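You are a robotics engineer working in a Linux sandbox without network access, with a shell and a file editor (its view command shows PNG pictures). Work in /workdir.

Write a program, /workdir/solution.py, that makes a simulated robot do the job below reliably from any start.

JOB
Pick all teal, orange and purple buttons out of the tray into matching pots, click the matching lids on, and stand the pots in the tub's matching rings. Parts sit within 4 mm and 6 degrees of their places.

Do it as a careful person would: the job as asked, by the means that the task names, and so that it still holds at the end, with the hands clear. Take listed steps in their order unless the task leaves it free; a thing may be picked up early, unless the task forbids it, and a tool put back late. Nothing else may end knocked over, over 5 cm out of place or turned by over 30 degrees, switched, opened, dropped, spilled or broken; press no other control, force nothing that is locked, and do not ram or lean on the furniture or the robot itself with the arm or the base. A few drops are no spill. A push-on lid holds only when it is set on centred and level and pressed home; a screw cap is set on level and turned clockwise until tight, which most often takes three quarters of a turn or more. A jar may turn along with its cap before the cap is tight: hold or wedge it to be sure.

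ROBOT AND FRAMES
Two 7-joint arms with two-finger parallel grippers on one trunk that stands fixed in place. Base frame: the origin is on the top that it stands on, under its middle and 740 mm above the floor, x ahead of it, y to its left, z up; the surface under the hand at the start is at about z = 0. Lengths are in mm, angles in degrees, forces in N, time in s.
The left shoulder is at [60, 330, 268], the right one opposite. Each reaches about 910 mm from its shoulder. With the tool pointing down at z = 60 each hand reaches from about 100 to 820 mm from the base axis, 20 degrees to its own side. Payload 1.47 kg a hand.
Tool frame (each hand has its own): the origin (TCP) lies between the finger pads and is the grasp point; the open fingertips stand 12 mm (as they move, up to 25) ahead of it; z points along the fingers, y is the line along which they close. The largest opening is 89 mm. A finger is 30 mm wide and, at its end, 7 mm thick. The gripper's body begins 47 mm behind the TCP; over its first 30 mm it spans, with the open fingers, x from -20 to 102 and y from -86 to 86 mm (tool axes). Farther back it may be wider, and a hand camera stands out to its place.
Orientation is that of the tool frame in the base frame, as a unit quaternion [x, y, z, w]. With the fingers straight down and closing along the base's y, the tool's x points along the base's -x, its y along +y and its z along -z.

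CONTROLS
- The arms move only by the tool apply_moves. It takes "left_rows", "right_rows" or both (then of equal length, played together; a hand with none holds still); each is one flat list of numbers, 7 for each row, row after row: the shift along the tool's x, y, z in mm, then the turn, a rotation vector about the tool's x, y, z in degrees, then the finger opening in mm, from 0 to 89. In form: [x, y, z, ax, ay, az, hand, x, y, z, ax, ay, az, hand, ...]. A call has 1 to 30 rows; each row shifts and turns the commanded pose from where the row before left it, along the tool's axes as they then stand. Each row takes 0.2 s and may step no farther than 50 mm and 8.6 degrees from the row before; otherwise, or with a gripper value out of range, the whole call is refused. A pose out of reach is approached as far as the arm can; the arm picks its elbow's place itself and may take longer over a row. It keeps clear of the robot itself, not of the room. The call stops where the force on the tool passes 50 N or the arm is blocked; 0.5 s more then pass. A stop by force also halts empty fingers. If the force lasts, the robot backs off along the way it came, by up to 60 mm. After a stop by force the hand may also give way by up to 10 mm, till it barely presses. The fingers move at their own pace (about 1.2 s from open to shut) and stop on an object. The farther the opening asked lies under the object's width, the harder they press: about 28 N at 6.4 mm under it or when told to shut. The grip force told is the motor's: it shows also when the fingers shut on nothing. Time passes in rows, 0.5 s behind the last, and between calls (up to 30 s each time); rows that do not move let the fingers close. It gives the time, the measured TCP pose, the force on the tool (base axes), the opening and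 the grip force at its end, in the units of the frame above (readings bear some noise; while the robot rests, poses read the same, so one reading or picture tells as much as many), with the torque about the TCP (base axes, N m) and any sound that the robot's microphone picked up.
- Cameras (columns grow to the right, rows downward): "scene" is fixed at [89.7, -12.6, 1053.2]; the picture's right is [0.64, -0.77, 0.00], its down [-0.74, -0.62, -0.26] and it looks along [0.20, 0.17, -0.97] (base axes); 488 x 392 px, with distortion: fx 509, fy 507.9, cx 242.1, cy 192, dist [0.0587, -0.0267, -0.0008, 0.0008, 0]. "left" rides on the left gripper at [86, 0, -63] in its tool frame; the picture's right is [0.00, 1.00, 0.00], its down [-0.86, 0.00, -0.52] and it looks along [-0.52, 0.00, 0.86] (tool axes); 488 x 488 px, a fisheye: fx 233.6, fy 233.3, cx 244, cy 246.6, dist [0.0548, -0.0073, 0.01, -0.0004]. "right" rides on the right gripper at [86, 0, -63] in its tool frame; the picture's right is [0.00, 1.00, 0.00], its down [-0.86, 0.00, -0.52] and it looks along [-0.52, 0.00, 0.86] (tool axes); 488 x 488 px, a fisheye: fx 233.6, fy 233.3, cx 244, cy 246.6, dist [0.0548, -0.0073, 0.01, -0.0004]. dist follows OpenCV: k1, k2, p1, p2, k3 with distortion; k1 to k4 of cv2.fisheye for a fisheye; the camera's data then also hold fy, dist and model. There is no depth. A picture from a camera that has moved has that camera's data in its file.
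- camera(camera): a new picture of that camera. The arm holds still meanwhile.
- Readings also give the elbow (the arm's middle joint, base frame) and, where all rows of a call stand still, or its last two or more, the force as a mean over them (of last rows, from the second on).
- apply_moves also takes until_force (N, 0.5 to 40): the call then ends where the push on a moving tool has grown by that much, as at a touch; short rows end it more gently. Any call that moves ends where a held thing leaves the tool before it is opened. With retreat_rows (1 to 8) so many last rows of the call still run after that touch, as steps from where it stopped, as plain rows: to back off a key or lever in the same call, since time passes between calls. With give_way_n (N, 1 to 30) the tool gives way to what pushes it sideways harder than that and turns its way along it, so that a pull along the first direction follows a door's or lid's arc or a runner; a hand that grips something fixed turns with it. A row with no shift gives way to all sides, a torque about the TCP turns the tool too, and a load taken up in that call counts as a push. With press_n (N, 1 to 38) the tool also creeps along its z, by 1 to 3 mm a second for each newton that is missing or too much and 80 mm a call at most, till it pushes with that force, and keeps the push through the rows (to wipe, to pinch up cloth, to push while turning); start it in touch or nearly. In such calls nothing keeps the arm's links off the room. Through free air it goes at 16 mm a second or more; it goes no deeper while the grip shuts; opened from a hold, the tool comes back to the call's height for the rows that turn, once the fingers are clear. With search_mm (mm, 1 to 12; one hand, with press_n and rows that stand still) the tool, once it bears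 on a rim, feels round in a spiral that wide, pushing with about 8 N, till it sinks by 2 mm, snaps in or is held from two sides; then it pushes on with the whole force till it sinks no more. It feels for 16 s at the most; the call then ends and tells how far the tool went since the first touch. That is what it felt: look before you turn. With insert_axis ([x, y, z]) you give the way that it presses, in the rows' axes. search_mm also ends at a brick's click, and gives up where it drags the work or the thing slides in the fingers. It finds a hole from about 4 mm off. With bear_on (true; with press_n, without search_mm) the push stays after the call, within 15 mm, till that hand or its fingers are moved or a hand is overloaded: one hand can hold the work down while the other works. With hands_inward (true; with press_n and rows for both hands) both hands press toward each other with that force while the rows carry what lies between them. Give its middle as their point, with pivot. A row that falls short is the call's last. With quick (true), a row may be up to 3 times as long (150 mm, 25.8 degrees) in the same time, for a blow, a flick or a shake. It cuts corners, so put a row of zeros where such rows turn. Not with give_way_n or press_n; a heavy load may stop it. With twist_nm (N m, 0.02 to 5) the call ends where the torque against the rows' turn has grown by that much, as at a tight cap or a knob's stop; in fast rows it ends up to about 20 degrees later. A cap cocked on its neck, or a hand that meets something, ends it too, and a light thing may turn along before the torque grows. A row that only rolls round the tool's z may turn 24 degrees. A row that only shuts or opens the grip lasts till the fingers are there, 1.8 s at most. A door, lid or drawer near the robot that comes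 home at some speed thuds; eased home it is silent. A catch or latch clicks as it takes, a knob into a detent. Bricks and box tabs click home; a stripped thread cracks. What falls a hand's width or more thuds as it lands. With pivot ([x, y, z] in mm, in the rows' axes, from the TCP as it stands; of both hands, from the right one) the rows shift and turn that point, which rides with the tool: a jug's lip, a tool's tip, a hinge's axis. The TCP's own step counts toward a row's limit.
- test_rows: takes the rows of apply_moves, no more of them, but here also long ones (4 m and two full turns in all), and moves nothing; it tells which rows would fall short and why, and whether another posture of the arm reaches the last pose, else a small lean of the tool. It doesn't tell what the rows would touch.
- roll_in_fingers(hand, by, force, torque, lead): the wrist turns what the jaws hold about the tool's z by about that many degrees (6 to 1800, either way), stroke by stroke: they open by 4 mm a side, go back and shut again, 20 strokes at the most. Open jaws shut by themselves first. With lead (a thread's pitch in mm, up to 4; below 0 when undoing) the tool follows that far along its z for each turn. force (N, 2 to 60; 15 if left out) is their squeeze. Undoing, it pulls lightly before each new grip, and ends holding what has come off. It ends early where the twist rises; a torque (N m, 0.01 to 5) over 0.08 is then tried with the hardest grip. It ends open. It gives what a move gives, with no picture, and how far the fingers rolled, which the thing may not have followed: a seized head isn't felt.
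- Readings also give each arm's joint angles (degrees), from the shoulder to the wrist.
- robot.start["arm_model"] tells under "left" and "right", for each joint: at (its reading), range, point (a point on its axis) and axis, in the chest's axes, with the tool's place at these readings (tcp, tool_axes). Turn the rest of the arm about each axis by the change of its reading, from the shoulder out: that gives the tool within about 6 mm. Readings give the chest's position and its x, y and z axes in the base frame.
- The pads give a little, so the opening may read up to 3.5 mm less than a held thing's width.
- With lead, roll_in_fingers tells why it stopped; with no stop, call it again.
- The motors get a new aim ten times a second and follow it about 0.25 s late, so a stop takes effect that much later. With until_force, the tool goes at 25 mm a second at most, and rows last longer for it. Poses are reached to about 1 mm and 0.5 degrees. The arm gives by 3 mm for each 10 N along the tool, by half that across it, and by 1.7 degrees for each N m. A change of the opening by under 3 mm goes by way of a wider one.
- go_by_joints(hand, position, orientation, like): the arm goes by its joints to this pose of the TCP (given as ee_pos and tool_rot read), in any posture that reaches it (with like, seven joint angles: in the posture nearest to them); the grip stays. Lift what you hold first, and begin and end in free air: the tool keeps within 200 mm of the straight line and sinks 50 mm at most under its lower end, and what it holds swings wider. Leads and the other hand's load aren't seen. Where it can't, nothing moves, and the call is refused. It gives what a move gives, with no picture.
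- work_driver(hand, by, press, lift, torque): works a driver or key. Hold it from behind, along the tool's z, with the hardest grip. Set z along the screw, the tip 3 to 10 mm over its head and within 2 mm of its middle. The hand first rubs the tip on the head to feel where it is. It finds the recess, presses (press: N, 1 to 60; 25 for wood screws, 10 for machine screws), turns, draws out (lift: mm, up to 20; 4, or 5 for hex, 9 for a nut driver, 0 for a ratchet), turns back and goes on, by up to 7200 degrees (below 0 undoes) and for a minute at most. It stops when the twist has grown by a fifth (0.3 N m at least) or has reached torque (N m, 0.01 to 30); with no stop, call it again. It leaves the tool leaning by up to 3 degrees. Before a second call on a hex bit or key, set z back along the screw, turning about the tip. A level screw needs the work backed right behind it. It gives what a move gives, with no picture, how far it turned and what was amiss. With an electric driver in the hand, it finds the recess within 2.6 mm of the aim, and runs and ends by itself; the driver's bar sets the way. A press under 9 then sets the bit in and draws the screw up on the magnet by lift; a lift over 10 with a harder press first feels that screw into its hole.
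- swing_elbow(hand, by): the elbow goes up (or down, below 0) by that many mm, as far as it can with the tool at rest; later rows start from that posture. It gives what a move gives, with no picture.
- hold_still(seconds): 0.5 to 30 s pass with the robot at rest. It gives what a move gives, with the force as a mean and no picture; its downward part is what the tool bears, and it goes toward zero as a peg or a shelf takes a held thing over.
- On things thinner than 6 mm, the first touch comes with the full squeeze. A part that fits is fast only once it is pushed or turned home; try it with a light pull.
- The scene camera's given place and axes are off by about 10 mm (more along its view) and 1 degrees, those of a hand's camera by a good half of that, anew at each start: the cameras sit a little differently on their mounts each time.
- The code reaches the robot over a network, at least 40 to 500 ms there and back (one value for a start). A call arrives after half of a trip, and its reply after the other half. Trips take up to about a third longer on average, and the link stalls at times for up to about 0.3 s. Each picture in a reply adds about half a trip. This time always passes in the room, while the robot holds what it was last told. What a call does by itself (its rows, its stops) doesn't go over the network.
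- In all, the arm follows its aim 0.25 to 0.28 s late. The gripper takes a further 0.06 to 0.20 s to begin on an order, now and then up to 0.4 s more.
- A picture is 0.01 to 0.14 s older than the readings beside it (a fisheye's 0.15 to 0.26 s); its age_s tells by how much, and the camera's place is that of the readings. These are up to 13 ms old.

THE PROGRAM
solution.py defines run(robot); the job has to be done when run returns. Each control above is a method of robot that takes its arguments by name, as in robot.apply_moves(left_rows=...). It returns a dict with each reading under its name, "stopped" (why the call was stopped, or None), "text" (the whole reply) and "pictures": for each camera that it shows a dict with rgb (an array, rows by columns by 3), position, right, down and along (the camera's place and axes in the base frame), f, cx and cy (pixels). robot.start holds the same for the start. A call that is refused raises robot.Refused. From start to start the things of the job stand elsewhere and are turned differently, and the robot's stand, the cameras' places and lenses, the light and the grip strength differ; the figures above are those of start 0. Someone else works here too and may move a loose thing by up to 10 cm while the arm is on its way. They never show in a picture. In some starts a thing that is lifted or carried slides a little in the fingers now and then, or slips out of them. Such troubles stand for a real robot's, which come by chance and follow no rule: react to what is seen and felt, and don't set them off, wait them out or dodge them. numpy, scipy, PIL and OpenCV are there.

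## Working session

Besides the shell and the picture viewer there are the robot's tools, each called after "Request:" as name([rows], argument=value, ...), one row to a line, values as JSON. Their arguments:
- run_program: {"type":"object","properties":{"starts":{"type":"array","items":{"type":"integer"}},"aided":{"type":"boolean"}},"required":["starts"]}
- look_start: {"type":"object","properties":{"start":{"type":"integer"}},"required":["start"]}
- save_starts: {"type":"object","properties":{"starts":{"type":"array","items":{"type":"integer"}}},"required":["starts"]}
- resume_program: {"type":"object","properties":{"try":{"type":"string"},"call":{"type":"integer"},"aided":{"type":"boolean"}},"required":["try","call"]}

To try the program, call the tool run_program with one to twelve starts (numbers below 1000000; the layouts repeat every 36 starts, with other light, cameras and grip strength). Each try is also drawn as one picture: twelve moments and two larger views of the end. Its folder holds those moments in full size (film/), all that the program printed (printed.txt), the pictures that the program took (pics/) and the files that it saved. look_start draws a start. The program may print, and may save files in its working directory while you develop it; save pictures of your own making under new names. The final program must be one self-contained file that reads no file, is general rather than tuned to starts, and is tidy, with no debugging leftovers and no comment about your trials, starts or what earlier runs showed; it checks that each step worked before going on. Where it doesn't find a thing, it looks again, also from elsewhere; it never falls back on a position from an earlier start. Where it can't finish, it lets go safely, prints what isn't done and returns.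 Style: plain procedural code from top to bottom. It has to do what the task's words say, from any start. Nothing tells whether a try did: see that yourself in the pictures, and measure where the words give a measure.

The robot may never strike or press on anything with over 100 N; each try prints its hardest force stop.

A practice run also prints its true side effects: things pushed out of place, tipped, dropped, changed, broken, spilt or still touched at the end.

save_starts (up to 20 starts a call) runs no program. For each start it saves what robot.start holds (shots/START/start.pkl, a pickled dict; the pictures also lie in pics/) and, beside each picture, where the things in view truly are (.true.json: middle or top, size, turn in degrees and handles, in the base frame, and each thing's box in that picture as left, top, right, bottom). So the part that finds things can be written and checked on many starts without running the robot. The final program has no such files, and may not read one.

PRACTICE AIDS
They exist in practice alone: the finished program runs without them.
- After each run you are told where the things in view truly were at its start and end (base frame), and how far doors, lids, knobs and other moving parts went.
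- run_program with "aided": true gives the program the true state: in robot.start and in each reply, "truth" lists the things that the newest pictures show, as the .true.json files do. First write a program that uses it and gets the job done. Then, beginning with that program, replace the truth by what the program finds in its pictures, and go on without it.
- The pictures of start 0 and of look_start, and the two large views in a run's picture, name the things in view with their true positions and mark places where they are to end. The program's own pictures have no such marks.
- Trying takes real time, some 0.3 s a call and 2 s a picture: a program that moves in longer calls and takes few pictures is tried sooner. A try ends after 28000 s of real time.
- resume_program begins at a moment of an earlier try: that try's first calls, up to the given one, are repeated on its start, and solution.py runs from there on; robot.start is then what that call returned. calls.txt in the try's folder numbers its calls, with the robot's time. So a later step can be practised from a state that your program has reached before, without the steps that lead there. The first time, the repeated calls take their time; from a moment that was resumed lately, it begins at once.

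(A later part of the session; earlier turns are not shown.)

View /workdir/tmp/m.png

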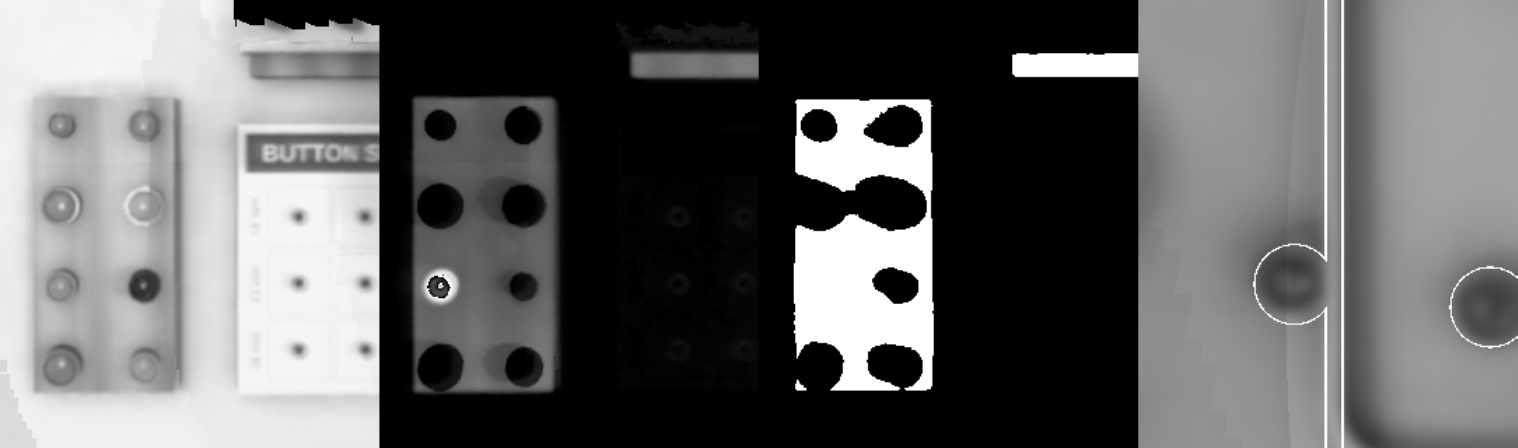

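```bash
cd /workdir && cat src/a_head.py && cat src/b_see.py
```

```text
"""Sort buttons into pots, click the lids on and stand the pots in the tub's rings.

Everything is found in pictures of the hand camera, whose mount is first calibrated on the
tub's rings. A pose is [x, y, z, heading, lean]: the heading is the side on which the camera
rides, and a positive lean points the fingers toward that side.
"""
from itertools import product

import cv2
import numpy as np
from scipy.ndimage import minimum_filter1d
from scipy.optimize import least_squares
from scipy.spatial.transform import Rotation

ORDER = {"teal": 4, "orange": 4, "purple": 3}
# Middle hue, half width of the hue window and usual saturation.
PAINT = {"teal": (167, 16, 0.70), "orange": (28, 11, 0.80), "purple": (254, 22, 0.48),
         "pink": (330, 18, 0.70)}
BASE = {"left": np.array([60.0, 330.0]), "right": np.array([60.0, -330.0])}
BENCH = (10, 690, -520, 740)

# Radius and height of each kind of thing; "closed" is a pot with its lid on.
SIZE = {"button": (9.5, 15), "lid": (29.5, 10.5), "pot": (27, 42), "closed": (29.5, 45.5)}
# Opening on the way in, width when held, and height of the fingertips over the thing's foot.
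GRIP = {"button": (32, 18.6, 1.2), "lid": (73, 58.3, 1.2), "pot": (68, 53.5, 16),
        "closed": (72, 58.3, 29)}
RING_TOP, RING_FLOOR, RING_PITCH = 19, 3, 74
TRAY_HALF, TRAY_TOP, TRAY_FLOOR = (79, 123), 16, 4
CARD_WIDTH, CARD_LINES = 424, (0, 111, 211, 312, 411)

# Poses from which the camera looks over the bench, and how they vary from round to round.
STATIONS = [(400, 620, 240, 90, 0), (400, 500, 240, 90, 0), (400, 360, 240, 90, 0),
            (400, 220, 240, 90, 0), (400, 80, 240, 90, 0), (400, -60, 240, 90, 0),
            (400, -180, 240, 70, -10), (400, -275, 215, 45, -20), (300, -260, 220, -70, 15),
            (230, -200, 240, -90, 0), (250, -80, 240, -90, 0), (250, 50, 240, -90, 0),
            (250, 190, 240, -90, 0), (280, 330, 240, -90, 0), (250, 470, 240, -90, 0)]
SHIFTS = [(0, 0, 0, 0, 0), (10, 45, -20, -6, 0), (-10, 20, -40, 4, 0)]

state = {}
world = {}


class Trouble(Exception):
    """A step did not go as planned."""


def wrap(angle):
    return (angle + 180) % 360 - 180


def unit(degrees):
    angle = np.radians(degrees)
    return np.stack([np.cos(angle), np.sin(angle)], -1)


def bearing(vector):
    return np.degrees(np.arctan2(vector[..., 1], vector[..., 0]))


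def length(vector):
    return np.linalg.norm(vector, axis=-1)


def at_height(xy, z):
    xy = np.asarray(xy, float)
    return np.concatenate([xy, np.broadcast_to(z, xy.shape[:-1])[..., None]], -1)


def grid(x0, x1, y0, y1, step):
    xs, ys = np.arange(x0, x1 + 1e-6, step), np.arange(y0, y1 + 1e-6, step)
    return np.stack(np.meshgrid(xs, ys, indexing="ij"), -1)


def arc(radius, z, step, half=180, middle=0):
    angles = np.arange(0, 360, step) if half == 180 else np.arange(-half, half + 1, step)
    return at_height(radius * unit(middle + angles), z)


# ---------------------------------------------------------------- solids

def solid(xy, top, radius=0, half=(0, 0), turn=0, slope=0):
    """An upright box with rounded corners, whose front may lean back by slope."""
    return {"xy": np.array(xy, float), "top": top, "radius": radius, "half": half,
            "axes": np.array([unit(turn), unit(turn + 90)]).T, "slope": slope}


def gap_to(solids, points):
    """Distance from each point to the nearest of the solids, at most 60 mm."""
    gap = np.full(points.shape[:-1], 60.0)
    if not gap.size:
        return gap
    flat = points.reshape(-1, 3)
    low, high = flat.min(0), flat.max(0)
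    for s in solids:
        away = length(s["xy"] - np.clip(s["xy"], low[:2], high[:2]))
        if away > 60 + s["radius"] + np.hypot(*s["half"]) or low[2] > s["top"] + 60:
            continue
        local = (points[..., :2] - s["xy"]) @ s["axes"]
        u, z = local[..., 0], points[..., 2]
        du = np.maximum(u, s["slope"] * z - u) - s["half"][0]
        dv = np.abs(local[..., 1]) - s["half"][1]
        side = np.hypot(np.maximum(du, 0), np.maximum(dv, 0)) - s["radius"]
        side += np.minimum(np.maximum(du, dv), 0)
        gap = np.minimum(gap, np.maximum(side, z - s["top"]))
    return gap


def tip_ahead(opening):
    return np.interp(opening, [0, 19, 32, 45, 60, 72, 89], [24.6, 25, 25, 23.8, 21.2, 18.3, 12.2])


def box_points(x0, x1, y0, y1, z0, z1, step):
    lines = [np.linspace(a, b, int(np.ceil((b - a) / step)) + 1)
             for a, b in ((x0, x1), (y0, y1), (z0, z1))]
    points = np.stack(np.meshgrid(*lines), -1).reshape(-1, 3)
    return points[((points == (x0, y0, z0)) | (points == (x1, y1, z1))).any(1)]


def finger_parts(opening):
    """Points on the tip, shank and knuckle of both fingers, in tool axes."""
    y, z = opening / 2, tip_ahead(opening)
    parts = [box_points(-15, 15, y, y + 7, z - 20, z, 7.5),
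             box_points(-15, 15, y, y + 13, z - 42, z - 20, 15),
             box_points(-18, 18, y, y + 28, z - 60, z - 42, 18)]
    return parts + [p * (1, -1, 1) for p in parts]


def hand_points(opening):
    """Points on the fingers, knuckles, body, camera and wrist, in tool axes."""
    wide = max(opening / 2 + 42, 66)
    return np.vstack(finger_parts(opening) + [
        box_points(-20, 20, -wide, wide, -77, tip_ahead(opening) - 60, 24),
        box_points(-40, 40, -64, 64, -160, -60, 40),
        box_points(62, 106, -22, 22, -90, -44, 23),
        box_points(-50, 50, -50, 50, -320, -160, 55)])


def grip_points(kind):
    """Points on the hand, and on all that its fingertips sweep as they close on such a thing."""
    opening, width, _ = GRIP[kind]
    y, z = opening / 2 + 7, tip_ahead(width)
    return np.vstack([hand_points(opening), box_points(-15, 15, -y, y, z - 10, z, 3.4)])


def thing_points(kind):
    """Points on the outside of a thing, from the middle of its foot."""
    radius, top = SIZE[kind]
    return np.vstack([arc(radius, 0, 20), arc(radius, top, 20), arc(radius / 2, 0, 90)])


# ---------------------------------------------------------------- pictures

def mount_view(view, mount):
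    """Set a view's camera pose from the reported one and the mount's correction."""
    view["eye"] = view["told_eye"] + view["told_axes"] @ mount[:3]
    view["axes"] = view["told_axes"] @ Rotation.from_rotvec(mount[3:], degrees=True).as_matrix()


def lens(view, angle):
    q, k = np.minimum(angle * angle, 2.0), view["k"]
    return 1 + q * (k[0] + q * (k[1] + q * (k[2] + q * k[3])))


def project(view, points):
    d = (points - view["eye"]) @ view["axes"]
    off = length(d[..., :2]) + 1e-9
    angle = np.arctan2(off, d[..., 2])
    return view["c"] + view["f"] * d[..., :2] * (angle * lens(view, angle) / off)[..., None]


def rays(view, pixels):
    flat = (pixels - view["c"]) / view["f"]
    off = length(flat) + 1e-9
    angle = off
    for _ in range(8):
        angle = off / lens(view, angle)
    return at_height(flat * (np.sin(angle) / off)[..., None], np.cos(angle)) @ view["axes"].T


def on_level(view, pixels, z):
    d = rays(view, pixels)
    reach = (z - view["eye"][2]) / np.minimum(d[..., 2], -0.05)
    return view["eye"][:2] + d[..., :2] * reach[..., None]


def sample(image, pixels):
    count = pixels.size // 2
    padded = np.zeros((count // 1000 + 1, 1000, 2), np.float32)
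    padded.reshape(-1, 2)[:count] = pixels.reshape(-1, 2)
    return cv2.remap(image, padded, None, cv2.INTER_LINEAR).ravel()[:count].reshape(pixels.shape[:-1])


def in_sight(view, pixels):
    return sample(view["clear"], pixels) > 250


def mask_view(view, solids):
    """Mark the pixels that are hidden neither by the hand and its load nor by the tall solids."""
    rows, cols = view["grey"].shape
    pixels = grid(1.5, cols, 1.5, rows, 4).transpose(1, 0, 2)
    levels = np.arange(50, min(view["eye"][2], 320), 14)[:, None, None]
    tall = [s for s in solids if s["top"] > 50]
    hidden = (gap_to(tall, at_height(on_level(view, pixels, levels), levels)) < 0).any(0)
    hidden |= (length(pixels - view["c"]) > 258) | (pixels[..., 1] > 0.83 * rows)
    hidden = cv2.resize(hidden.astype(np.uint8), (cols, rows), interpolation=cv2.INTER_NEAREST)
    for part in view["own"]:
        cv2.fillConvexPoly(hidden, cv2.convexHull(project(view, part).astype(np.int32)), 1)
    view["clear"] = 255 - 255 * cv2.dilate(hidden, np.ones((9, 9), np.uint8))


def balanced(rgb):
    """A picture without the camera's colour cast, which the pale surfaces seen so far reveal."""
    pixels = rgb[:300:3, ::3].reshape(-1, 3)
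    top = pixels.max(1)
    pale = pixels[(top > 60) & (top < 250) & (pixels.min(1) > 0.62 * top)]
    if len(pale) > 500:
        world["casts"].append(np.median(pale / pale.mean(1, keepdims=True), 0))
    cast = np.median(world["casts"] or [np.ones(3, np.float32)], 0)
    return np.minimum(rgb / cast, 255 / cast.max())


def make_view(picture, hand, own):
    """A picture with its camera, and how strongly each pixel bears each paint."""
    raw = np.asarray(picture["rgb"], np.float32)
    rgb = balanced(raw)
    axes = np.array([picture["right"], picture["down"], picture["along"]], float).T
    view = {"hand": hand, "own": own, "told_eye": np.array(picture["position"], float),
            "told_axes": Rotation.from_matrix(axes).as_matrix(), "k": picture["dist"],
            "f": np.array([picture["f"], picture["fy"]]),
            "c": np.array([picture["cx"], picture["cy"]]), "grey": rgb.mean(2)}
    hue = cv2.cvtColor(rgb / 255, cv2.COLOR_RGB2HSV)[..., 0]
    top, glare = rgb.max(2), raw.max(2)
    saturation = (top - rgb.min(2)) / (top + 6)
    # Where the picture is too bright, paints look pale and orange looks yellow.
    saturation *= 1 + 0.4 * np.clip((glare - 235) / 17, 0, 1)
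    hue[(glare > 238) & (hue > 30) & (hue < 62)] = 30
    for colour, (middle, window, usual) in PAINT.items():
        view[colour] = np.clip(2 * (1.3 - np.abs(hue - middle) / window), 0, 1) * saturation / usual
    view["black"] = np.clip((95 - top) / 50, 0, 1) * (saturation < 0.4)
    mount_view(view, world["mount"].get(hand, np.zeros(6)))
    mask_view(view, world["fixed"])
    return view


# ---------------------------------------------------------------- finding things

# With x toward the camera: points that a thing's paint covers, and points that it leaves free.
PATTERN = {
    "button": (np.vstack([arc(2, 8, 120), arc(6, 7, 45)]), arc(17, 7, 30)),
    "lid": (np.vstack([arc(12, 10.5, 60), arc(25, 10.5, 20)]),
            np.vstack([arc(36, 0, 20, 80), arc(36, 10.5, 20, 80, 180)])),
    "closed": (np.vstack([arc(12, 45.5, 60), arc(25, 45.5, 20)]), arc(35, 45.5, 11, 110, 180)),
    "ring": (arc(32.1, RING_TOP, 12), np.vstack([arc(20, RING_TOP, 30), arc(40, RING_TOP, 30)])),
    "pot": (np.vstack([arc(27, 22, 11, 55), arc(27, 28.5, 11, 55)]),
            np.vstack([arc(27, 7, 11, 55), arc(27, 42, 11, 55)]))}
# One painted point of each kind: how far toward the camera from its middle, and how high.
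ANCHOR = {"button": (0, 7), "lid": (0, 10.5), "closed": (0, 45.5), "ring": (32.1, RING_TOP),
          "pot": (27, 27)}
# Arcs of the paint's outline, with 1 where the paint lies inside the arc and -1 where outside.
OUTLINE = {
    "button": [(arc(9.3, 5.5, 10, 80), 1), (arc(9.3, 10, 10, 80, 180), 1)],
    "lid": [(arc(29.3, 0, 5, 80), 1), (arc(29.3, 10.5, 5, 85, 180), 1)],
    "closed": [(arc(29.3, 45.5, 5, 95, 180), 1)],
    "ring": [(arc(34.5, RING_TOP, 6), 1), (arc(29.7, RING_TOP, 6), -1)],
    "pot": [(arc(27, 15, 3, 54), 1), (arc(27, 35, 3, 54), -1)]}


def facing(view, xy, points, floor):
    toward = view["eye"][:2] - xy
    toward = (toward / (length(toward)[..., None] + 1e-9))[..., None, :]
    across = toward[..., ::-1] * (-1, 1)
    return at_height(xy[..., None, :] + points[:, :1] * toward + points[:, 1:2] * across,
                     points[:, 2] + np.asarray(floor)[..., None])


def match(view, kind, colour, xy, floor=0, share=0.75):
    """How well such a thing at xy fits a view, and the weight that this view deserves there."""
    off = length(view["eye"][:2] - xy)
    slant = np.degrees(np.arctan2(off, view["eye"][2] - ANCHOR[kind][1]))
    seen = (slant < 66) & (slant > (22 if kind == "pot" else -1))
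    gain, means = 4 if kind == "pot" else 2.5, []
    for points in PATTERN[kind]:
        pixels = project(view, facing(view, xy, points, floor))
        ok = in_sight(view, pixels)
        painted = np.clip(gain * sample(view[colour], pixels) - 0.6, 0, 1)
        means.append((painted * ok).sum(-1) / np.maximum(ok.sum(-1), 1))
        seen = seen & (ok.mean(-1) > share)
    # Buttons are easily hidden from the side, so for them the steep views count far more.
    weight = (300 / np.hypot(off, view["eye"][2])) ** (6 if kind == "button" else 1)
    return means[0] - means[1], seen * weight


def agreement(views, kind, colour, xy, floor=0):
    """The views' mean fit of such a thing at xy, and how many of them see that place."""
    fits, weights = np.array([match(v, kind, colour, xy, floor) for v in views]).swapaxes(0, 1)
    return (fits * weights).sum(0) / (weights.sum(0) + 1e-12), (weights > 0).sum(0)


def peaks(places, scores, least, apart):
    best = []
    for i in np.argsort(-scores):
        if scores[i] < least:
            break
        if all(length(places[i] - xy) > apart for xy, _ in best):
            best.append((places[i], scores[i]))
    return best


def on_bench(xy):
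    x, y = xy[..., 0], xy[..., 1]
    return (x > BENCH[0]) & (x < BENCH[1]) & (y > BENCH[2]) & (y < BENCH[3])


def spot(view, kind, colour, least):
    """Places where one view shows such a thing, the best first."""
    pixels = np.argwhere((view[colour] > 0.35) & (view["clear"] > 0))[:, ::-1].astype(float)
    forward, z = ANCHOR[kind]
    xy = on_level(view, pixels, z)
    xy = xy - forward * unit(bearing(view["eye"][:2] - xy))
    xy = 2 * np.unique(np.round(xy[on_bench(xy)] / 2), axis=0)
    if not len(xy):
        return []
    fit, weight = match(view, kind, colour, xy)
    return peaks(xy, fit * (weight > 0), least, 14 if kind == "button" else 30)


def search(views, kind, colour, least):
    """Places where the views agree on such a thing, the best first."""
    seeds = [hit for view in views for hit in spot(view, kind, colour, 0.4)]
    if not seeds:
        return []
    seeds = peaks(np.array([xy for xy, _ in seeds]), np.array([fit for _, fit in seeds]), 0, 5)
    xy = np.vstack([xy + grid(-4, 4, -4, 4, 2).reshape(-1, 2) for xy, _ in seeds])
    fit, count = agreement(views, kind, colour, xy, floor_under(kind, xy))
    return peaks(xy, fit - 0.1 * (count < min(2, len(views))), least, 14 if kind == "button" else 30)


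def edge_points(view, kind, colour, xy, floor, reach):
    """Pixels on the paint's outline near where it is expected: column, row, height, radius."""
    steps = np.arange(-reach - 1, reach + 1.01, 0.25)
    found = []
    for points, side in OUTLINE[kind]:
        radius = length(points[0, :2])
        points = facing(view, xy, points, floor)
        outward = at_height((points[:, :2] - xy) / radius, 0)
        pixels = project(view, points[:, None] + outward[:, None] * steps[:, None])
        paint = sample(view[colour], pixels)
        drop = side * (paint[:, :-8] - paint[:, 8:])
        steepest = drop.max(1, keepdims=True)
        near = np.abs(np.arange(drop.shape[1]) - drop.argmax(1)[:, None]) <= 6
        weight = np.clip(drop - 0.6 * steepest, 0, None) * near
        off = (weight * steps[4:-4]).sum(1) / (weight.sum(1) + 1e-9)
        ok = in_sight(view, pixels).all(1) & (steepest[:, 0] > 0.2) & (np.abs(off) < reach - 0.3)
        edge = project(view, points + outward * off[:, None])
        found.append(np.c_[edge, points[:, 2], np.full(len(points), radius)][ok])
    return np.vstack(found)


def refine(views, kind, colour, xy, floor=0):
    """The middle of a thing from its outline, and the share of the outline that bears it out."""
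    views = [v for v in views if match(v, kind, colour, xy, floor, 0.3)[1] > 0]
    share = 0
    for reach in (5, 4, 2.5):
        edges = [edge_points(v, kind, colour, xy, floor, reach) for v in views]
        if sum(map(len, edges)) < 12:
            return xy, 0
        points = np.vstack([on_level(v, e[:, :2], e[:, 2]) for v, e in zip(views, edges)])
        radii = np.vstack(edges)[:, 3]
        fit = least_squares(lambda c: length(points - c) - radii, xy, loss="cauchy", f_scale=0.8)
        xy = fit.x
        share = (np.abs(fit.fun) < 1.2).sum() / (len(views) * sum(len(p) for p, _ in OUTLINE[kind]))
    return xy, share


def slide_along(view, arcs, colour, xy, floor, way):
    """How far along a way from xy an outline fits best, and how well its worst arc fits there."""
    shifts = np.arange(-10, 10.1, 0.25)
    fits = []
    for points, side in arcs:
        outward = 1.3 * side * points * (1, 1, 0) / length(points[0, :2])
        inner, outer = (project(view, facing(view, xy + shifts[:, None] * way, edge, floor))
                        for edge in (points - outward, points + outward))
        ok = in_sight(view, inner) & in_sight(view, outer)
        drop = np.clip(sample(view[colour], inner) - sample(view[colour], outer), 0, 0.7)
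        fits.append((drop * ok).sum(1) / np.maximum(ok.sum(1), 1))
    total = np.prod(np.add(fits, 0.02), 0)
    weight = np.clip(total - 0.7 * total.max(), 1e-9, None) * (np.abs(shifts - shifts[total.argmax()]) < 3)
    return weight @ shifts / weight.sum(), np.min(fits, 0)[total.argmax()]


def calibrate(views):
    """Fit the camera's mount so that all views agree on the three rings. True if that worked."""
    hand, sightings, rings = views[0]["hand"], [], []
    for i, colour in enumerate(ORDER):
        hits = [(v, xy) for v in views for xy, _ in spot(v, "ring", colour, 0.45)[:1]]
        if len(hits) < 2:
            return False
        rings.append(np.median([xy for _, xy in hits], axis=0))
        sightings += [(v, i, colour, xy) for v, xy in hits if length(xy - rings[i]) < 30]

    def residuals(x, edges):
        for view in views:
            mount_view(view, x[:6])
        middles = x[6:12].reshape(3, 2)
        spacing = np.sort(length(middles - np.roll(middles, 1, 0))) - RING_PITCH * np.array([1, 1, 2])
        terms = [x[:3] / 20, x[3:6] / 2, np.tile(spacing, 40)]
        for view, i, e in edges:
            off = length(on_level(view, e[:, :2], e[:, 2]) - middles[i]) - e[:, 3]
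            scale = 250 / length(view["eye"] - at_height(middles[i], RING_TOP))
            terms.append(off * scale - x[12 + i] * np.sign(e[:, 3] - 32))
        return np.concatenate(terms)

    # The unknowns: the mount, the rings' middles and how much wider each ring's paint looks.
    x = np.r_[world["mount"].get(hand, np.zeros(6)), np.ravel(rings), 0, 0, 0]
    for reach in (4, 2):
        edges = [(v, i, edge_points(v, "ring", colour, xy, 0, reach)) for v, i, colour, xy in sightings]
        x = least_squares(residuals, x, loss="soft_l1", f_scale=0.4, args=(edges,)).x
        misfit = np.median(np.abs(residuals(x, edges)))
        sightings = [(v, i, colour, x[6 + 2 * i:8 + 2 * i]) for v in views for i, colour in enumerate(ORDER)
                     if match(v, "ring", colour, x[6 + 2 * i:8 + 2 * i])[1] > 0]
    log("calibrate", hand, x[:6].round(1), "misfit", round(misfit, 2), len(sightings))  #D
    if misfit > 0.5:
        return False
    world["mount"][hand] = x[:6]
    world["rings"] = dict(zip(ORDER, x[6:12].reshape(3, 2)))
    return True


# ---------------------------------------------------------------- the room

def feature_cloud(views):
    """Points in space on which at least three views agree."""
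    sift, features, cloud = cv2.SIFT_create(contrastThreshold=0.015, edgeThreshold=12), [], []
    for view in views:
        large = cv2.resize(view["grey"].astype(np.uint8), None, fx=2, fy=2, interpolation=cv2.INTER_CUBIC)
        keys, marks = sift.detectAndCompute(large, cv2.resize(view["clear"], large.shape[::-1]))
        if len(keys) > 5:
            pixels = np.array([key.pt for key in keys]) / 2 - 0.375
            features.append((view["eye"], rays(view, pixels), np.sqrt(marks / marks.sum(1, keepdims=True))))
    for eye, own, own_marks in features:
        depths = []
        for other_eye, other, other_marks in features:
            shift = other_eye - eye
            if not 30 < length(shift) < 330:
                continue
            normal = np.cross(shift, own)
            likeness = own_marks @ other_marks.T
            on_line = likeness * (np.abs(normal @ other.T) < 0.006 * length(normal)[:, None])
            partner = other[on_line.argmax(1)]
            cosine = (own * partner).sum(1)
            depth = (own @ shift - cosine * (partner @ shift)) / (1 - cosine ** 2 + 1e-9)
            ok = (on_line.max(1) > np.maximum(0.85, likeness.max(1) - 0.03)) & (depth > 60) & (cosine < 0.99)
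            depths.append(np.where(ok, depth, np.nan))
        if len(depths) > 1:
            depths = np.sort(np.array(depths).T, 1)
            same = np.diff(depths, axis=1) < 0.03 * depths[:, 1:]
            depth = depths[np.arange(len(own)), same.argmax(1)]
            cloud.append((eye + own * depth[:, None])[same.any(1)])
    return np.vstack(cloud + [np.zeros((0, 3))])


def find_card(views):
    """The instruction card that leans back behind the tub, as a list of solids."""
    cloud = feature_cloud(views)
    cloud = cloud[(cloud[:, 2] > 28) & (cloud[:, 2] < 300) & (cloud[:, 0] < BENCH[1])]
    cloud = cloud[cloud[:, 0] > np.mean([xy[0] for xy in world["rings"].values()])]
    if len(cloud) < 40:
        return []
    best = (0,)
    for turn, slope in product(np.arange(-30, 31, 2), np.arange(0.1, 0.7, 0.04)):
        foot = np.sort(cloud[:, :2] @ unit(turn) - slope * cloud[:, 2])
        count = np.searchsorted(foot, foot + 8) - np.arange(len(foot))
        best = max(best, (count.max() - abs(turn) / 10, turn, slope, foot[count.argmax()] + 4))
    _, turn, slope, foot = best
    on_card = np.abs(cloud[:, :2] @ unit(turn) - slope * cloud[:, 2] - foot) < 5
    inside = np.median(cloud[on_card, :2] @ unit(turn + 90))
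    # Its upright lines tell where it begins.
    face = grid(25, 150, inside - 400, inside + 400, 1)
    places = (foot + slope * face[..., :1]) * unit(turn) + face[..., 1:] * unit(turn + 90)
    shade = minimum_filter1d(np.median(overhead(views, places, face[..., 0], ridges), 0), 5)
    right = face[0, np.argmin(sum(shade[line:line + 380] for line in CARD_LINES)), 1]
    middle = (foot + 95) * unit(turn) + (right + CARD_WIDTH / 2) * unit(turn + 90)
    log("panel", on_card.sum(), "turn", turn, "slope", round(slope, 2), "foot", round(foot), round(right), round(right + CARD_WIDTH))  #D
    return [solid(middle, 280, 0, (100, CARD_WIDTH / 2 + 7), turn, slope)]


def overhead(views, places, z, feature):
    """The weighted mean over the views of a feature, on a grid of places at height z."""
    total, weights = 0, 1e-12
    for view in views:
        pixels = project(view, at_height(places, z))
        ok = cv2.erode(in_sight(view, pixels).astype(np.uint8), np.ones((9, 9), np.uint8))
        weight = ok / (1 + (length(places - view["eye"][:2]) / 250) ** 4)
        total, weights = total + weight * feature(view, pixels), weights + weight
    return (total / weights).astype(np.float32)


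def ridges(view, pixels):
    shade = np.log(sample(view["grey"], pixels) + 20)
    return np.clip(shade - cv2.GaussianBlur(shade, (0, 0), 2.5), -0.12, 0.12)


def find_displays(views):
    """The wooden sample blocks and stands, as solids; also those that only reach onto the bench."""
    places = grid(*np.add(BENCH, (0, 0, -60, 60)), 1.5)
    painted = [overhead(views, places, 10, lambda view, pixels: sample(view[colour], pixels)) > 0.33
               for colour in PAINT]
    # Wood passes for orange; the samples on it join its parts.
    blobs, wood = (cv2.morphologyEx(mask.astype(np.uint8), cv2.MORPH_OPEN, np.ones((7, 7), np.uint8))
                   for mask in (np.any(painted, 0), painted[list(PAINT).index("orange")]))
    labels = cv2.connectedComponents(blobs)[1]
    solids = []
    for label in np.unique(labels[wood > 0]):
        points = places[(labels == label) & (wood > 0)].astype(np.float32)
        middle, size, turn = cv2.minAreaRect(points)
        deep, wide = np.ptp(points, axis=0)
        if max(size) > 130 and min(size) > 26:
            solids.append(solid(middle, 24, 2, np.array(size) / 2, turn))
            log("board", np.round(middle), np.round(size), round(turn))  #D
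        elif wide > 90 and wide > 3 * deep:
            # A narrow bar is the foot of a sample stand, with a shade card lying before it.
            turn = (turn + 45) % 90 - 45
            solids.append(solid(middle + 88 * unit(turn), 280, 0, (100, wide / 2 + 12), turn, 0.5))
            solids.append(solid(middle - 138 * unit(turn), 15, 2, (108, wide / 2 + 12), turn))
            log("stand", np.round(middle), np.round(size), round(turn))  #D
    return solids


def find_tray(views):
    """The tray, from the bright line of its rim."""
    places = grid(*BENCH, 1.5)
    ridge = overhead(views, places, TRAY_TOP - 1, ridges)
    best = (-1,)
    for turn in np.arange(-90, 90, 1.5):
        rim = solid((0, 0), 99, 10, np.array(TRAY_HALF) - 10, turn)
        kernel = np.abs(gap_to([rim], at_height(grid(-150, 150, -150, 150, 1.5), 0))) < 1.3
        kernel = kernel.astype(np.float32) / kernel.sum()
        fit = cv2.filter2D(ridge, -1, kernel, borderType=cv2.BORDER_CONSTANT)
        best = max(best, (fit.max(), turn, fit.argmax()))
    log("tray", places.reshape(-1, 2)[best[2]], best[:2])  #D
    return solid(places.reshape(-1, 2)[best[2]], TRAY_TOP, 0, TRAY_HALF, best[1])


def map_room(views):
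    """Find what stays where it is: the instruction card, the sample displays and the tray."""
    for find in (find_card, find_displays):
        world["fixed"] += find(views)
        for view in views:
            mask_view(view, world["fixed"])
    world["tray"] = find_tray(views)


def map_plain(views):
    """Note the places where the bench is bare, once the loose things are gone."""
    places = grid(*BENCH, 1.5)
    busy = cv2.blur(overhead(views, places, 5, lambda v, p: np.abs(ridges(v, p))), (5, 5)) > 0.022
    for thing in world["things"]:
        busy &= length(places - thing["xy"]) > SIZE[thing["kind"]][0] + 22
    clear = 1.5 * cv2.distanceTransform(1 - busy.astype(np.uint8), cv2.DIST_L2, 5)
    world["plain"] = places[::4, ::4][clear[::4, ::4] > 34]


def tub():
    ends = sorted(world["rings"].values(), key=lambda xy: xy[1])
    return solid(np.mean(ends, 0), 24, 0, (122, 49), bearing(ends[2] - ends[0]))


def floor_under(kind, xy):
    """The height of the surface on which such a thing at xy stands."""
    points = at_height(xy, 0)
    floor = np.zeros(points.shape[:-1])
    if kind != "ring" and "tray" in world:
        floor += TRAY_FLOOR * (gap_to([world["tray"]], points) < 0)
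        in_ring = np.min([length(xy - ring) for ring in world["rings"].values()], 0) < 22
        floor += np.where(in_ring, RING_FLOOR, RING_TOP) * (gap_to([tub()], points) < 0)
    return floor


def body(thing, padding=0):
    radius, top = SIZE[thing["kind"]]
    return solid(thing["xy"], floor_under(thing["kind"], thing["xy"]) + top, radius + padding)


def obstacles(*spared):
    """All solids on the bench, but for the spared things."""
    if "tray" not in world:
        return world["fixed"]
    tray = world["tray"]
    turn = bearing(tray["axes"][:, 0])
    solids = world["fixed"] + [tub()]
    for side, (far, wide) in enumerate([TRAY_HALF, TRAY_HALF[::-1]] * 2):
        way = turn + 90 * side
        solids.append(solid(tray["xy"] + far * unit(way), TRAY_TOP, 2, (0, wide), way))
    return solids + [body(thing) for thing in world["things"] if not any(thing is other for other in spared)]
```

```bash
cd /workdir && cat src/c_move.py
```

```text
# ---------------------------------------------------------------- moving

def frame(pose):
    """The position and the tool axes of a pose, or of many."""
    pose = np.asarray(pose, float)
    way, lean = unit(pose[..., 3]), np.radians(pose[..., 4])
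    x = at_height(way * np.cos(lean)[..., None], np.sin(lean))
    z = at_height(way * np.sin(lean)[..., None], -np.cos(lean))
    return pose[..., :3], np.stack([x, np.cross(z, x), z], -1)


def measured(hand="left"):
    return np.array(state[hand + "_ee_pos"]), Rotation.from_quat(state[hand + "_tool_rot"]).as_matrix()


def current(hand="left"):
    position, axes = measured(hand)
    return np.r_[position, bearing(axes[:, 1]) + 90, np.degrees(np.arcsin(axes[2, 0]))]


def raised(pose, by):
    return pose + np.array([0, 0, by, 0, 0])


def backed(pose, by):
    """A pose drawn back along the fingers; unless they lean far inward, the first 20 mm straight up."""
    pose, up = np.array(pose), min(by, 20) * (pose[..., 4] > -25)
    pose[..., :3] -= (by - up)[..., None] * frame(pose)[1][..., 2]
    pose[..., 2] += up
    return pose


def twist(pose, hand="left"):
    """The heading as seen from the arm's base, which the last joint has to make."""
    return wrap(pose[..., 3] - bearing(pose[..., :2] - BASE[hand]))


def leg(start, goal, step, turn, hand="left"):
    """Poses on a straight line, at most a step and a turn apart, without the start."""
    share = np.linspace(0, 1, 401)
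    poses = start + share[:, None] * (goal - start)
    swing = twist(goal, hand) - twist(start, hand)
    swing = swing if abs(swing) < 355 else wrap(swing)
    poses[:, 3] = bearing(poses[:, :2] - BASE[hand]) + twist(start, hand) + share * swing
    change = np.diff(poses, axis=0)
    effort = np.cumsum(np.maximum(length(change[:, :3]) / step, length(wrap(change[:, 3:])) / turn))
    marks = np.linspace(0, effort[-1], max(1, int(np.ceil(effort[-1]))) + 1)[1:-1]
    return np.vstack([poses[np.searchsorted(effort, marks) + 1], goal])


def path(corners, step, turn, hand="left"):
    """The poses from where the hand is through all corners, with a pause at each."""
    corners = [current(hand)] + list(corners)
    return np.vstack([np.vstack([leg(a, b, step, turn, hand), b]) for a, b in zip(corners, corners[1:])])


def rows_for(poses, hand="left"):
    rows, (position, axes) = [], measured(hand)
    for next_position, next_axes in zip(*frame(poses)):
        turn = Rotation.from_matrix(axes.T @ next_axes).as_rotvec(degrees=True)
        rows.append([*(next_position - position) @ axes, *turn, state["opening"] if hand == "left" else 89])
        position, axes = next_position, next_axes
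    return np.array(rows)


def play(robot, rows, hand="left", **options):
    """Play rows. True if they all ran; a lost load or an unlooked-for stop is trouble."""
    for first in range(0, len(rows), 30):
        flat = np.ravel(rows[first:first + 30]).astype(float).tolist()
        state.update(robot.apply_moves(**{hand + "_rows": flat}, **options))
        state["heard"] += "".join(line for line in state["text"].splitlines() if "heard" in line)
        trace(hand, len(flat) // 7, options)  #D
        if world["held"] and not gripping():
            raise Trouble("the load slipped from the fingers")
        if state["stopped"]:
            if not options:
                raise Trouble("the arm was stopped: " + state["stopped"])
            return False
    return True


def follow(robot, corners, hand="left", step=44, **options):
    return play(robot, rows_for(path(corners, step, 7.3, hand), hand), hand, **options)


def stay(robot, count=1, **options):
    return play(robot, [[0, 0, 0, 0, 0, 0, state["opening"]]] * count, **options)


def set_fingers(robot, opening):
    state["opening"] = opening
    stay(robot)


def gripping():
    return state["left_gripper_width"] > state["opening"] + 4


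def settle(robot, pose, within):
    """Correct what is left of the way to a pose. False if the hand touched something."""
    for _ in range(2):
        if length(current()[:3] - pose[:3]) > within and not follow(robot, [pose], step=3, until_force=4):
            return False
    return True


def touch_down(robot, pose, slow, within):
    """Go down to a pose, the last part slowly, ending at a touch. Gives the height left."""
    near = backed(pose, slow)
    if follow(robot, [near], step=10, until_force=4) and settle(robot, near, within):
        follow(robot, [pose], step=2.5, until_force=3)
    return current()[2] - pose[2]


def rise(robot, height):
    """Draw the hand back until it is about that high."""
    pose = current()
    by = height - pose[2]
    if by > 0:
        follow(robot, [backed(pose, 20)] * bool(by > 20 and abs(pose[4]) > 3) + [backed(pose, by)], step=25)


def straighten(robot, hand, pose):
    """Go by the joints to a pose in free air, with the elbow above the arm."""
    side = 1 if hand == "right" else -1
    position, axes = frame(pose)
    like = np.array(state[hand + "_joint angles"], float)
    like[::2] = side * bearing(pose[:2] - BASE[hand]), 0, 0, -side * twist(pose, hand)
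    state.update(robot.go_by_joints(hand=hand, position=position.tolist(), like=like.tolist(),
                                    orientation=Rotation.from_matrix(axes).as_quat().tolist()))
    trace(hand, "joints", {})  #D


def lift_elbow(robot):
    """Bring the elbow back above the arm if it has wandered to one side."""
    across = unit(bearing(current()[:2] - BASE["left"]) + 90)
    if abs((state["left_elbow"][:2] - BASE["left"]) @ across) > 80:
        state.update(robot.swing_elbow(hand="left", by=200))
        trace("left", "swing", {})  #D


def unfold(robot):
    """Bring both arms into a known posture and park the right one high up."""
    for hand in BASE:
        pose = current(hand)
        way, reach = bearing(pose[:2] - BASE[hand]), length(pose[:2] - BASE[hand])
        reach = 440 if hand == "right" and way >= 0 else min(reach, 440)
        xy = BASE[hand] + reach * unit(way)
        follow(robot, [np.r_[xy, 340, pose[3:]]], hand)
        straighten(robot, hand, np.r_[xy, 340, way + 65, 0])
    straighten(robot, "right", np.r_[BASE["right"] + 430 * unit(-5), 400, -5, 0])
    follow(robot, [np.r_[BASE["right"] + 220 * unit(-5), 620, -5, 0]], "right")


# ---------------------------------------------------------------- planning

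def reach_margin(poses, opening):
    """How far poses lie within what the left arm can do; negative outside."""
    position, axes = frame(poses)
    along = axes[..., 2]
    flange, top = position - 200 * along, position - 247 * along
    # The wrist joint lies beside the tool's axis, on the side of the arm's base.
    inward = at_height(BASE["left"] - top[..., :2], 0)
    inward -= along * (inward * along).sum(-1, keepdims=True)
    span = length(top + 76 * inward / length(inward)[..., None] - at_height(BASE["left"], 268))
    # The robot keeps the fingers well away from the arms' bases, though less so near the bench.
    kept = 99.5 - 0.55 * np.clip(48 - position[..., 2], 0, 20)
    fingers = [length((position + side * (opening / 2 + 3) * axes[..., 1])[..., :2] - base - (12, 0)) - kept
               for side in (-1, 1) for base in BASE.values()]
    return np.min([630 - span, span - 136, 151 - np.abs(twist(poses)), *np.multiply(fingers, 3),
                   length(flange[..., :2] - BASE["left"]) - 176,
                   length(flange[..., :2] - BASE["right"]) - 150], 0)


def room_at(poses, points, solids):
    """The least gap to the solids at each pose, for points in tool axes."""
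    position, axes = frame(poses)
    points = position[:, None] + points @ axes.transpose(0, 2, 1)
    return np.where(points[..., 2].min(1) < -1, -1, gap_to(solids, points).min(1))


def hazards(goal):
    """Where a load must not fall: the tub, the displays, other open pots, and the tray for a pot."""
    if not world["held"]:
        return []
    pots = [solid(pot["xy"], 99, 27) for pot in things("pot") if length(pot["xy"] - goal[:2]) > 25]
    tray = [world["tray"]] if world["held"]["thing"]["kind"] in ("pot", "closed") else []
    return world["fixed"] + pots + [tub()] + tray


def routes(goal):
    """Lists of corners on which hand and load get to the goal with room to spare, the best first."""
    start, held = current(), world["held"]
    opening = max(state["opening"], state["left_gripper_width"])
    points = np.vstack([hand_points(opening), held["points"]]) if held else hand_points(opening)
    solids = obstacles(held["thing"]) if held else obstacles()
    ends, risky = np.array([start, goal]), hazards(goal)
    least_room = min(10, room_at(ends, points, solids).min() - 1)
    least_reach = min(0, reach_margin(ends, opening).min() - 3)
    options = []
    for via in [None, *grid(200, 470, -240, 560, 54).reshape(-1, 2)]:
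        stops = [start[:2], goal[:2]] if via is None else [start[:2], via, goal[:2]]
        cost = 0 if via is None else 30
        for a, b in zip(stops, stops[1:]):
            over = gap_to(risky, at_height(np.linspace(a, b, 40), -99))
            cost += length(b - a) * (1 + 6 * np.clip(1 - over / 35, 0, 1).mean())
        top = max(start[2], goal[2])
        for level in {0, top, top + 35, max(top, 240)}:
            options.append((cost + 8 * max(level - top, 0) + 20 * (level > 0), level, via))
    for _, level, via in sorted(options, key=lambda option: option[0])[:150]:
        corners = [np.r_[end[:2], max(end[2], level), end[3:]] for end in ends]
        if via is not None:
            heading = bearing(via - BASE["left"]) + twist(ends).mean()
            corners.insert(1, np.r_[via, max(level, ends[:, 2].mean()), heading, ends[:, 4].mean()])
        corners = corners[int(level <= start[2]):] + [goal] * int(level > goal[2])
        poses = path(corners, 22, 12)
        if reach_margin(poses, opening).min() >= least_reach:
            if room_at(poses, points, solids).min() >= least_room:
                yield corners


def travel(robot, goal, further=()):
    """Go to the goal on a free route, if the poses beyond it are in reach too. True if it went."""
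    lift_elbow(robot)
    for corners, _ in zip(routes(goal), range(2)):
        poses = path(corners + list(further), 70, 20)
        poses = poses[np.unique(np.linspace(0, len(poses) - 1, 30).round().astype(int))]
        verdict = robot.test_rows(left_rows=rows_for(poses).ravel().tolist())["text"]
        if "every row is in reach" in verdict:
            follow(robot, corners)
            return True
        log("refused", np.round(corners).tolist(), verdict[:260])  #D
    return False


def line_up(robot, xy):
    """For work close to its base, put the arm's elbow straight above the line to xy."""
    way = np.clip(bearing(xy - BASE["left"]), -72, 72)
    pose = np.r_[BASE["left"] + 250 * unit(way), 190, way, 0]
    if length(xy - BASE["left"]) < 190 and travel(robot, pose):
        straighten(robot, "left", pose)


def way_out(poses, height):
    return np.stack([backed(poses, by) for by in (0, 20, 10 + height / 2, height)], -2)


def shunned(pose):
    """Whether a pose is much like one that has failed."""
    return any(length(pose[:3] - other[:3]) < spread + 5 and length(wrap(pose[3:] - other[3:])) < spread
               for other, spread in world["failed"])


def feasible(poses, costs, kind, height, solids):
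    """The poses for such a thing that are in reach and have room all the way in, the best first."""
    ways = way_out(poses, height)
    margin = reach_margin(ways, GRIP[kind][0]).min(1)
    ways, costs, margin = ways[margin > 0], costs[margin > 0], margin[margin > 0]
    points = grip_points(kind)
    room = room_at(ways[:, 0], points, solids)
    costs = costs - 2 * np.minimum(room, 7) - 0.3 * np.minimum(room, 20)
    costs -= 0.5 * np.minimum(margin, 15) + 0.08 * np.minimum(margin, 45)
    costs += 0.01 * np.abs(twist(ways[:, 0]) - twist(current()))
    for i in np.argsort(costs):
        if room[i] > 0.2 and not shunned(ways[i, 0]) and room_at(ways[i, 1:], points, solids).min() > 0.2:
            world["last"] = "room", room[i].round(1), "margin", margin[i].round()  #D
            yield ways[i, 0]


def go_over(robot, poses, costs, height, thing, *spared):
    """Travel to that height over the best of the poses for a thing, and give that pose."""
    known = len(world["failed"])
    for pose, _ in zip(feasible(poses, costs, thing["kind"], height, obstacles(thing, *spared)), range(24)):
        if travel(robot, backed(pose, height), [backed(pose, 20), pose]):
            log("over", pose.round(), "twist", twist(pose).round(), *world["last"])  #D
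            world["trying"] = [(pose.copy(), 25)]
            lift_elbow(robot)
            return pose
        world["failed"].append((pose, 4))
    if len(world["failed"]) == known:
        world["failed"].clear()
    raise Trouble(f"there is no free way for the hand with the {name(thing)}")


def headings(xy):
    return bearing(xy - BASE["left"]) + np.arange(-150, 151, 10)


def grasps(thing):
    """Poses that grip a thing, and what speaks against each."""
    kind = thing["kind"]
    _, width, tips = GRIP[kind]
    floor = floor_under(kind, thing["xy"])
    # Each choice is a lean, how far toward the camera the thing sits between the pads, and a cost.
    if kind in ("button", "lid"):
        choices = [(0, shift, abs(shift) / 2) for shift in (0, -4, 4, -8, 8, -10, 10)]
        choices += [(lean, -np.clip(0.45 * lean, -9, 9), abs(lean) / 4 + min(abs(lean), 20) / 4.5)
                    for lean in (-35, -30, -20, -10, 10, 15, 20, 30, 40)]
        choices += [(-30, 5, 20), (-30, 2, 27)]
    else:
        choices = [(0, 0, 0), (0, -5, 2.5), (0, 5, 2.5), (-10, 0, 2.5), (-20, 0, 5), (-30, 0, 7.5)]
    poses, costs = [], []
    for (lean, shift, cost), aside in product(choices, (0, -3.5, 3.5)):
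        cos, sin = unit(lean)
        z = floor + tips + tip_ahead(width) * cos + 15 * abs(sin)
        ahead = (shift + (z - floor - tips - 5) * sin) / cos
        cost += 2.1 * abs(aside) + (2 if kind == "button" else 9) * (lean != 0)
        for heading in headings(thing["xy"]):
            xy = thing["xy"] - ahead * unit(heading) + aside * unit(heading + 90)
            poses.append(np.r_[xy, z, heading, lean])
            costs.append(cost)
    return np.array(poses), np.array(costs)


def blockers(thing):
    """The loose things that have to go before the hand has room to grip a thing; None if that won't do."""
    loose = [t for t in world["things"] if t["colour"] in ORDER and t["kind"] != "closed" and t is not thing]
    padded = [body(t, 3) for t in loose]
    for extra in (padded, []):
        for pose in feasible(*grasps(thing), thing["kind"], 70, obstacles(thing, *loose) + extra):
            way, points = way_out(pose, 70), grip_points(thing["kind"])
            return [t for t, s in zip(loose, padded) if room_at(way, points, [s]).min() < 0]
    return None


def presses(thing):
    """Poses that set the shut fingertips on top of a thing, and what speaks against each."""
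    z = body(thing)["top"] + tip_ahead(0)
    poses = np.array([[*thing["xy"] + shift * unit(heading), z, heading, 0]
                      for shift in (0, -8, 8) for heading in headings(thing["xy"])])
    room = room_at(raised(poses, -7), hand_points(0), obstacles(thing))
    return poses, length(poses[:, :2] - thing["xy"]) / 2 - 4 * np.minimum(room, 4)


def way_to_open(thing):
    """The short straight way on which a thing gets best clear of all that stands round it."""
    ways = 26 * unit(np.arange(0, 360, 15))
    lines = thing["xy"] + np.linspace(0.1, 1, 10)[:, None, None] * ways
    gaps = gap_to(obstacles(thing), at_height(lines, -99))
    return ways[np.argmax(gaps[-1] + 3 * np.minimum(gaps.min(0), SIZE[thing["kind"]][0] + 2))]


def placings(xy, floor, lean):
    """Poses that hold the load with its foot at that place."""
    held = world["held"]
    poses = np.array([[0, 0, 0, heading, lean] for heading in headings(xy)])
    middle = at_height(xy, floor + SIZE[held["thing"]["kind"]][1] / 2)
    poses[:, :3] = middle - frame(poses)[1] @ held["middle"]
    return poses, np.zeros(len(poses))


def workable(xy, solids):
    """Whether the upright hand can work on a pot at xy from several sides."""
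    poses = np.array([[*xy, 50, heading, 0] for heading in headings(xy)])
    margin = np.minimum(reach_margin(poses, 76), reach_margin(raised(poses, 50), 76))
    return ((margin > 12) & (room_at(poses, hand_points(76), solids) > 8)).sum() >= 4


def free_spot(near, *kept_clear):
    """The bare place nearest to a point where the load can be set down and gripped upright."""
    thing, lean = world["held"]["thing"], world["held"]["lean"]
    places, solids = world["plain"], obstacles(thing)
    reach = length(places - BASE["left"])
    places = places[(reach > 225) & (reach < 640) & (places[:, 0] > 90) & (places[:, 0] < 480)]
    taken = solids + [world["tray"]] + [solid(xy, 99, 150) for xy in kept_clear]
    places = places[gap_to(taken, at_height(places, -99)) > 44]
    for xy in places[np.argsort(length(places - near))][:600:4]:
        if workable(xy, solids) and list(feasible(*placings(xy, -1, lean), thing["kind"], 55, solids))[2:]:
            return xy
    raise Trouble("there is no clear place on the bench")
```

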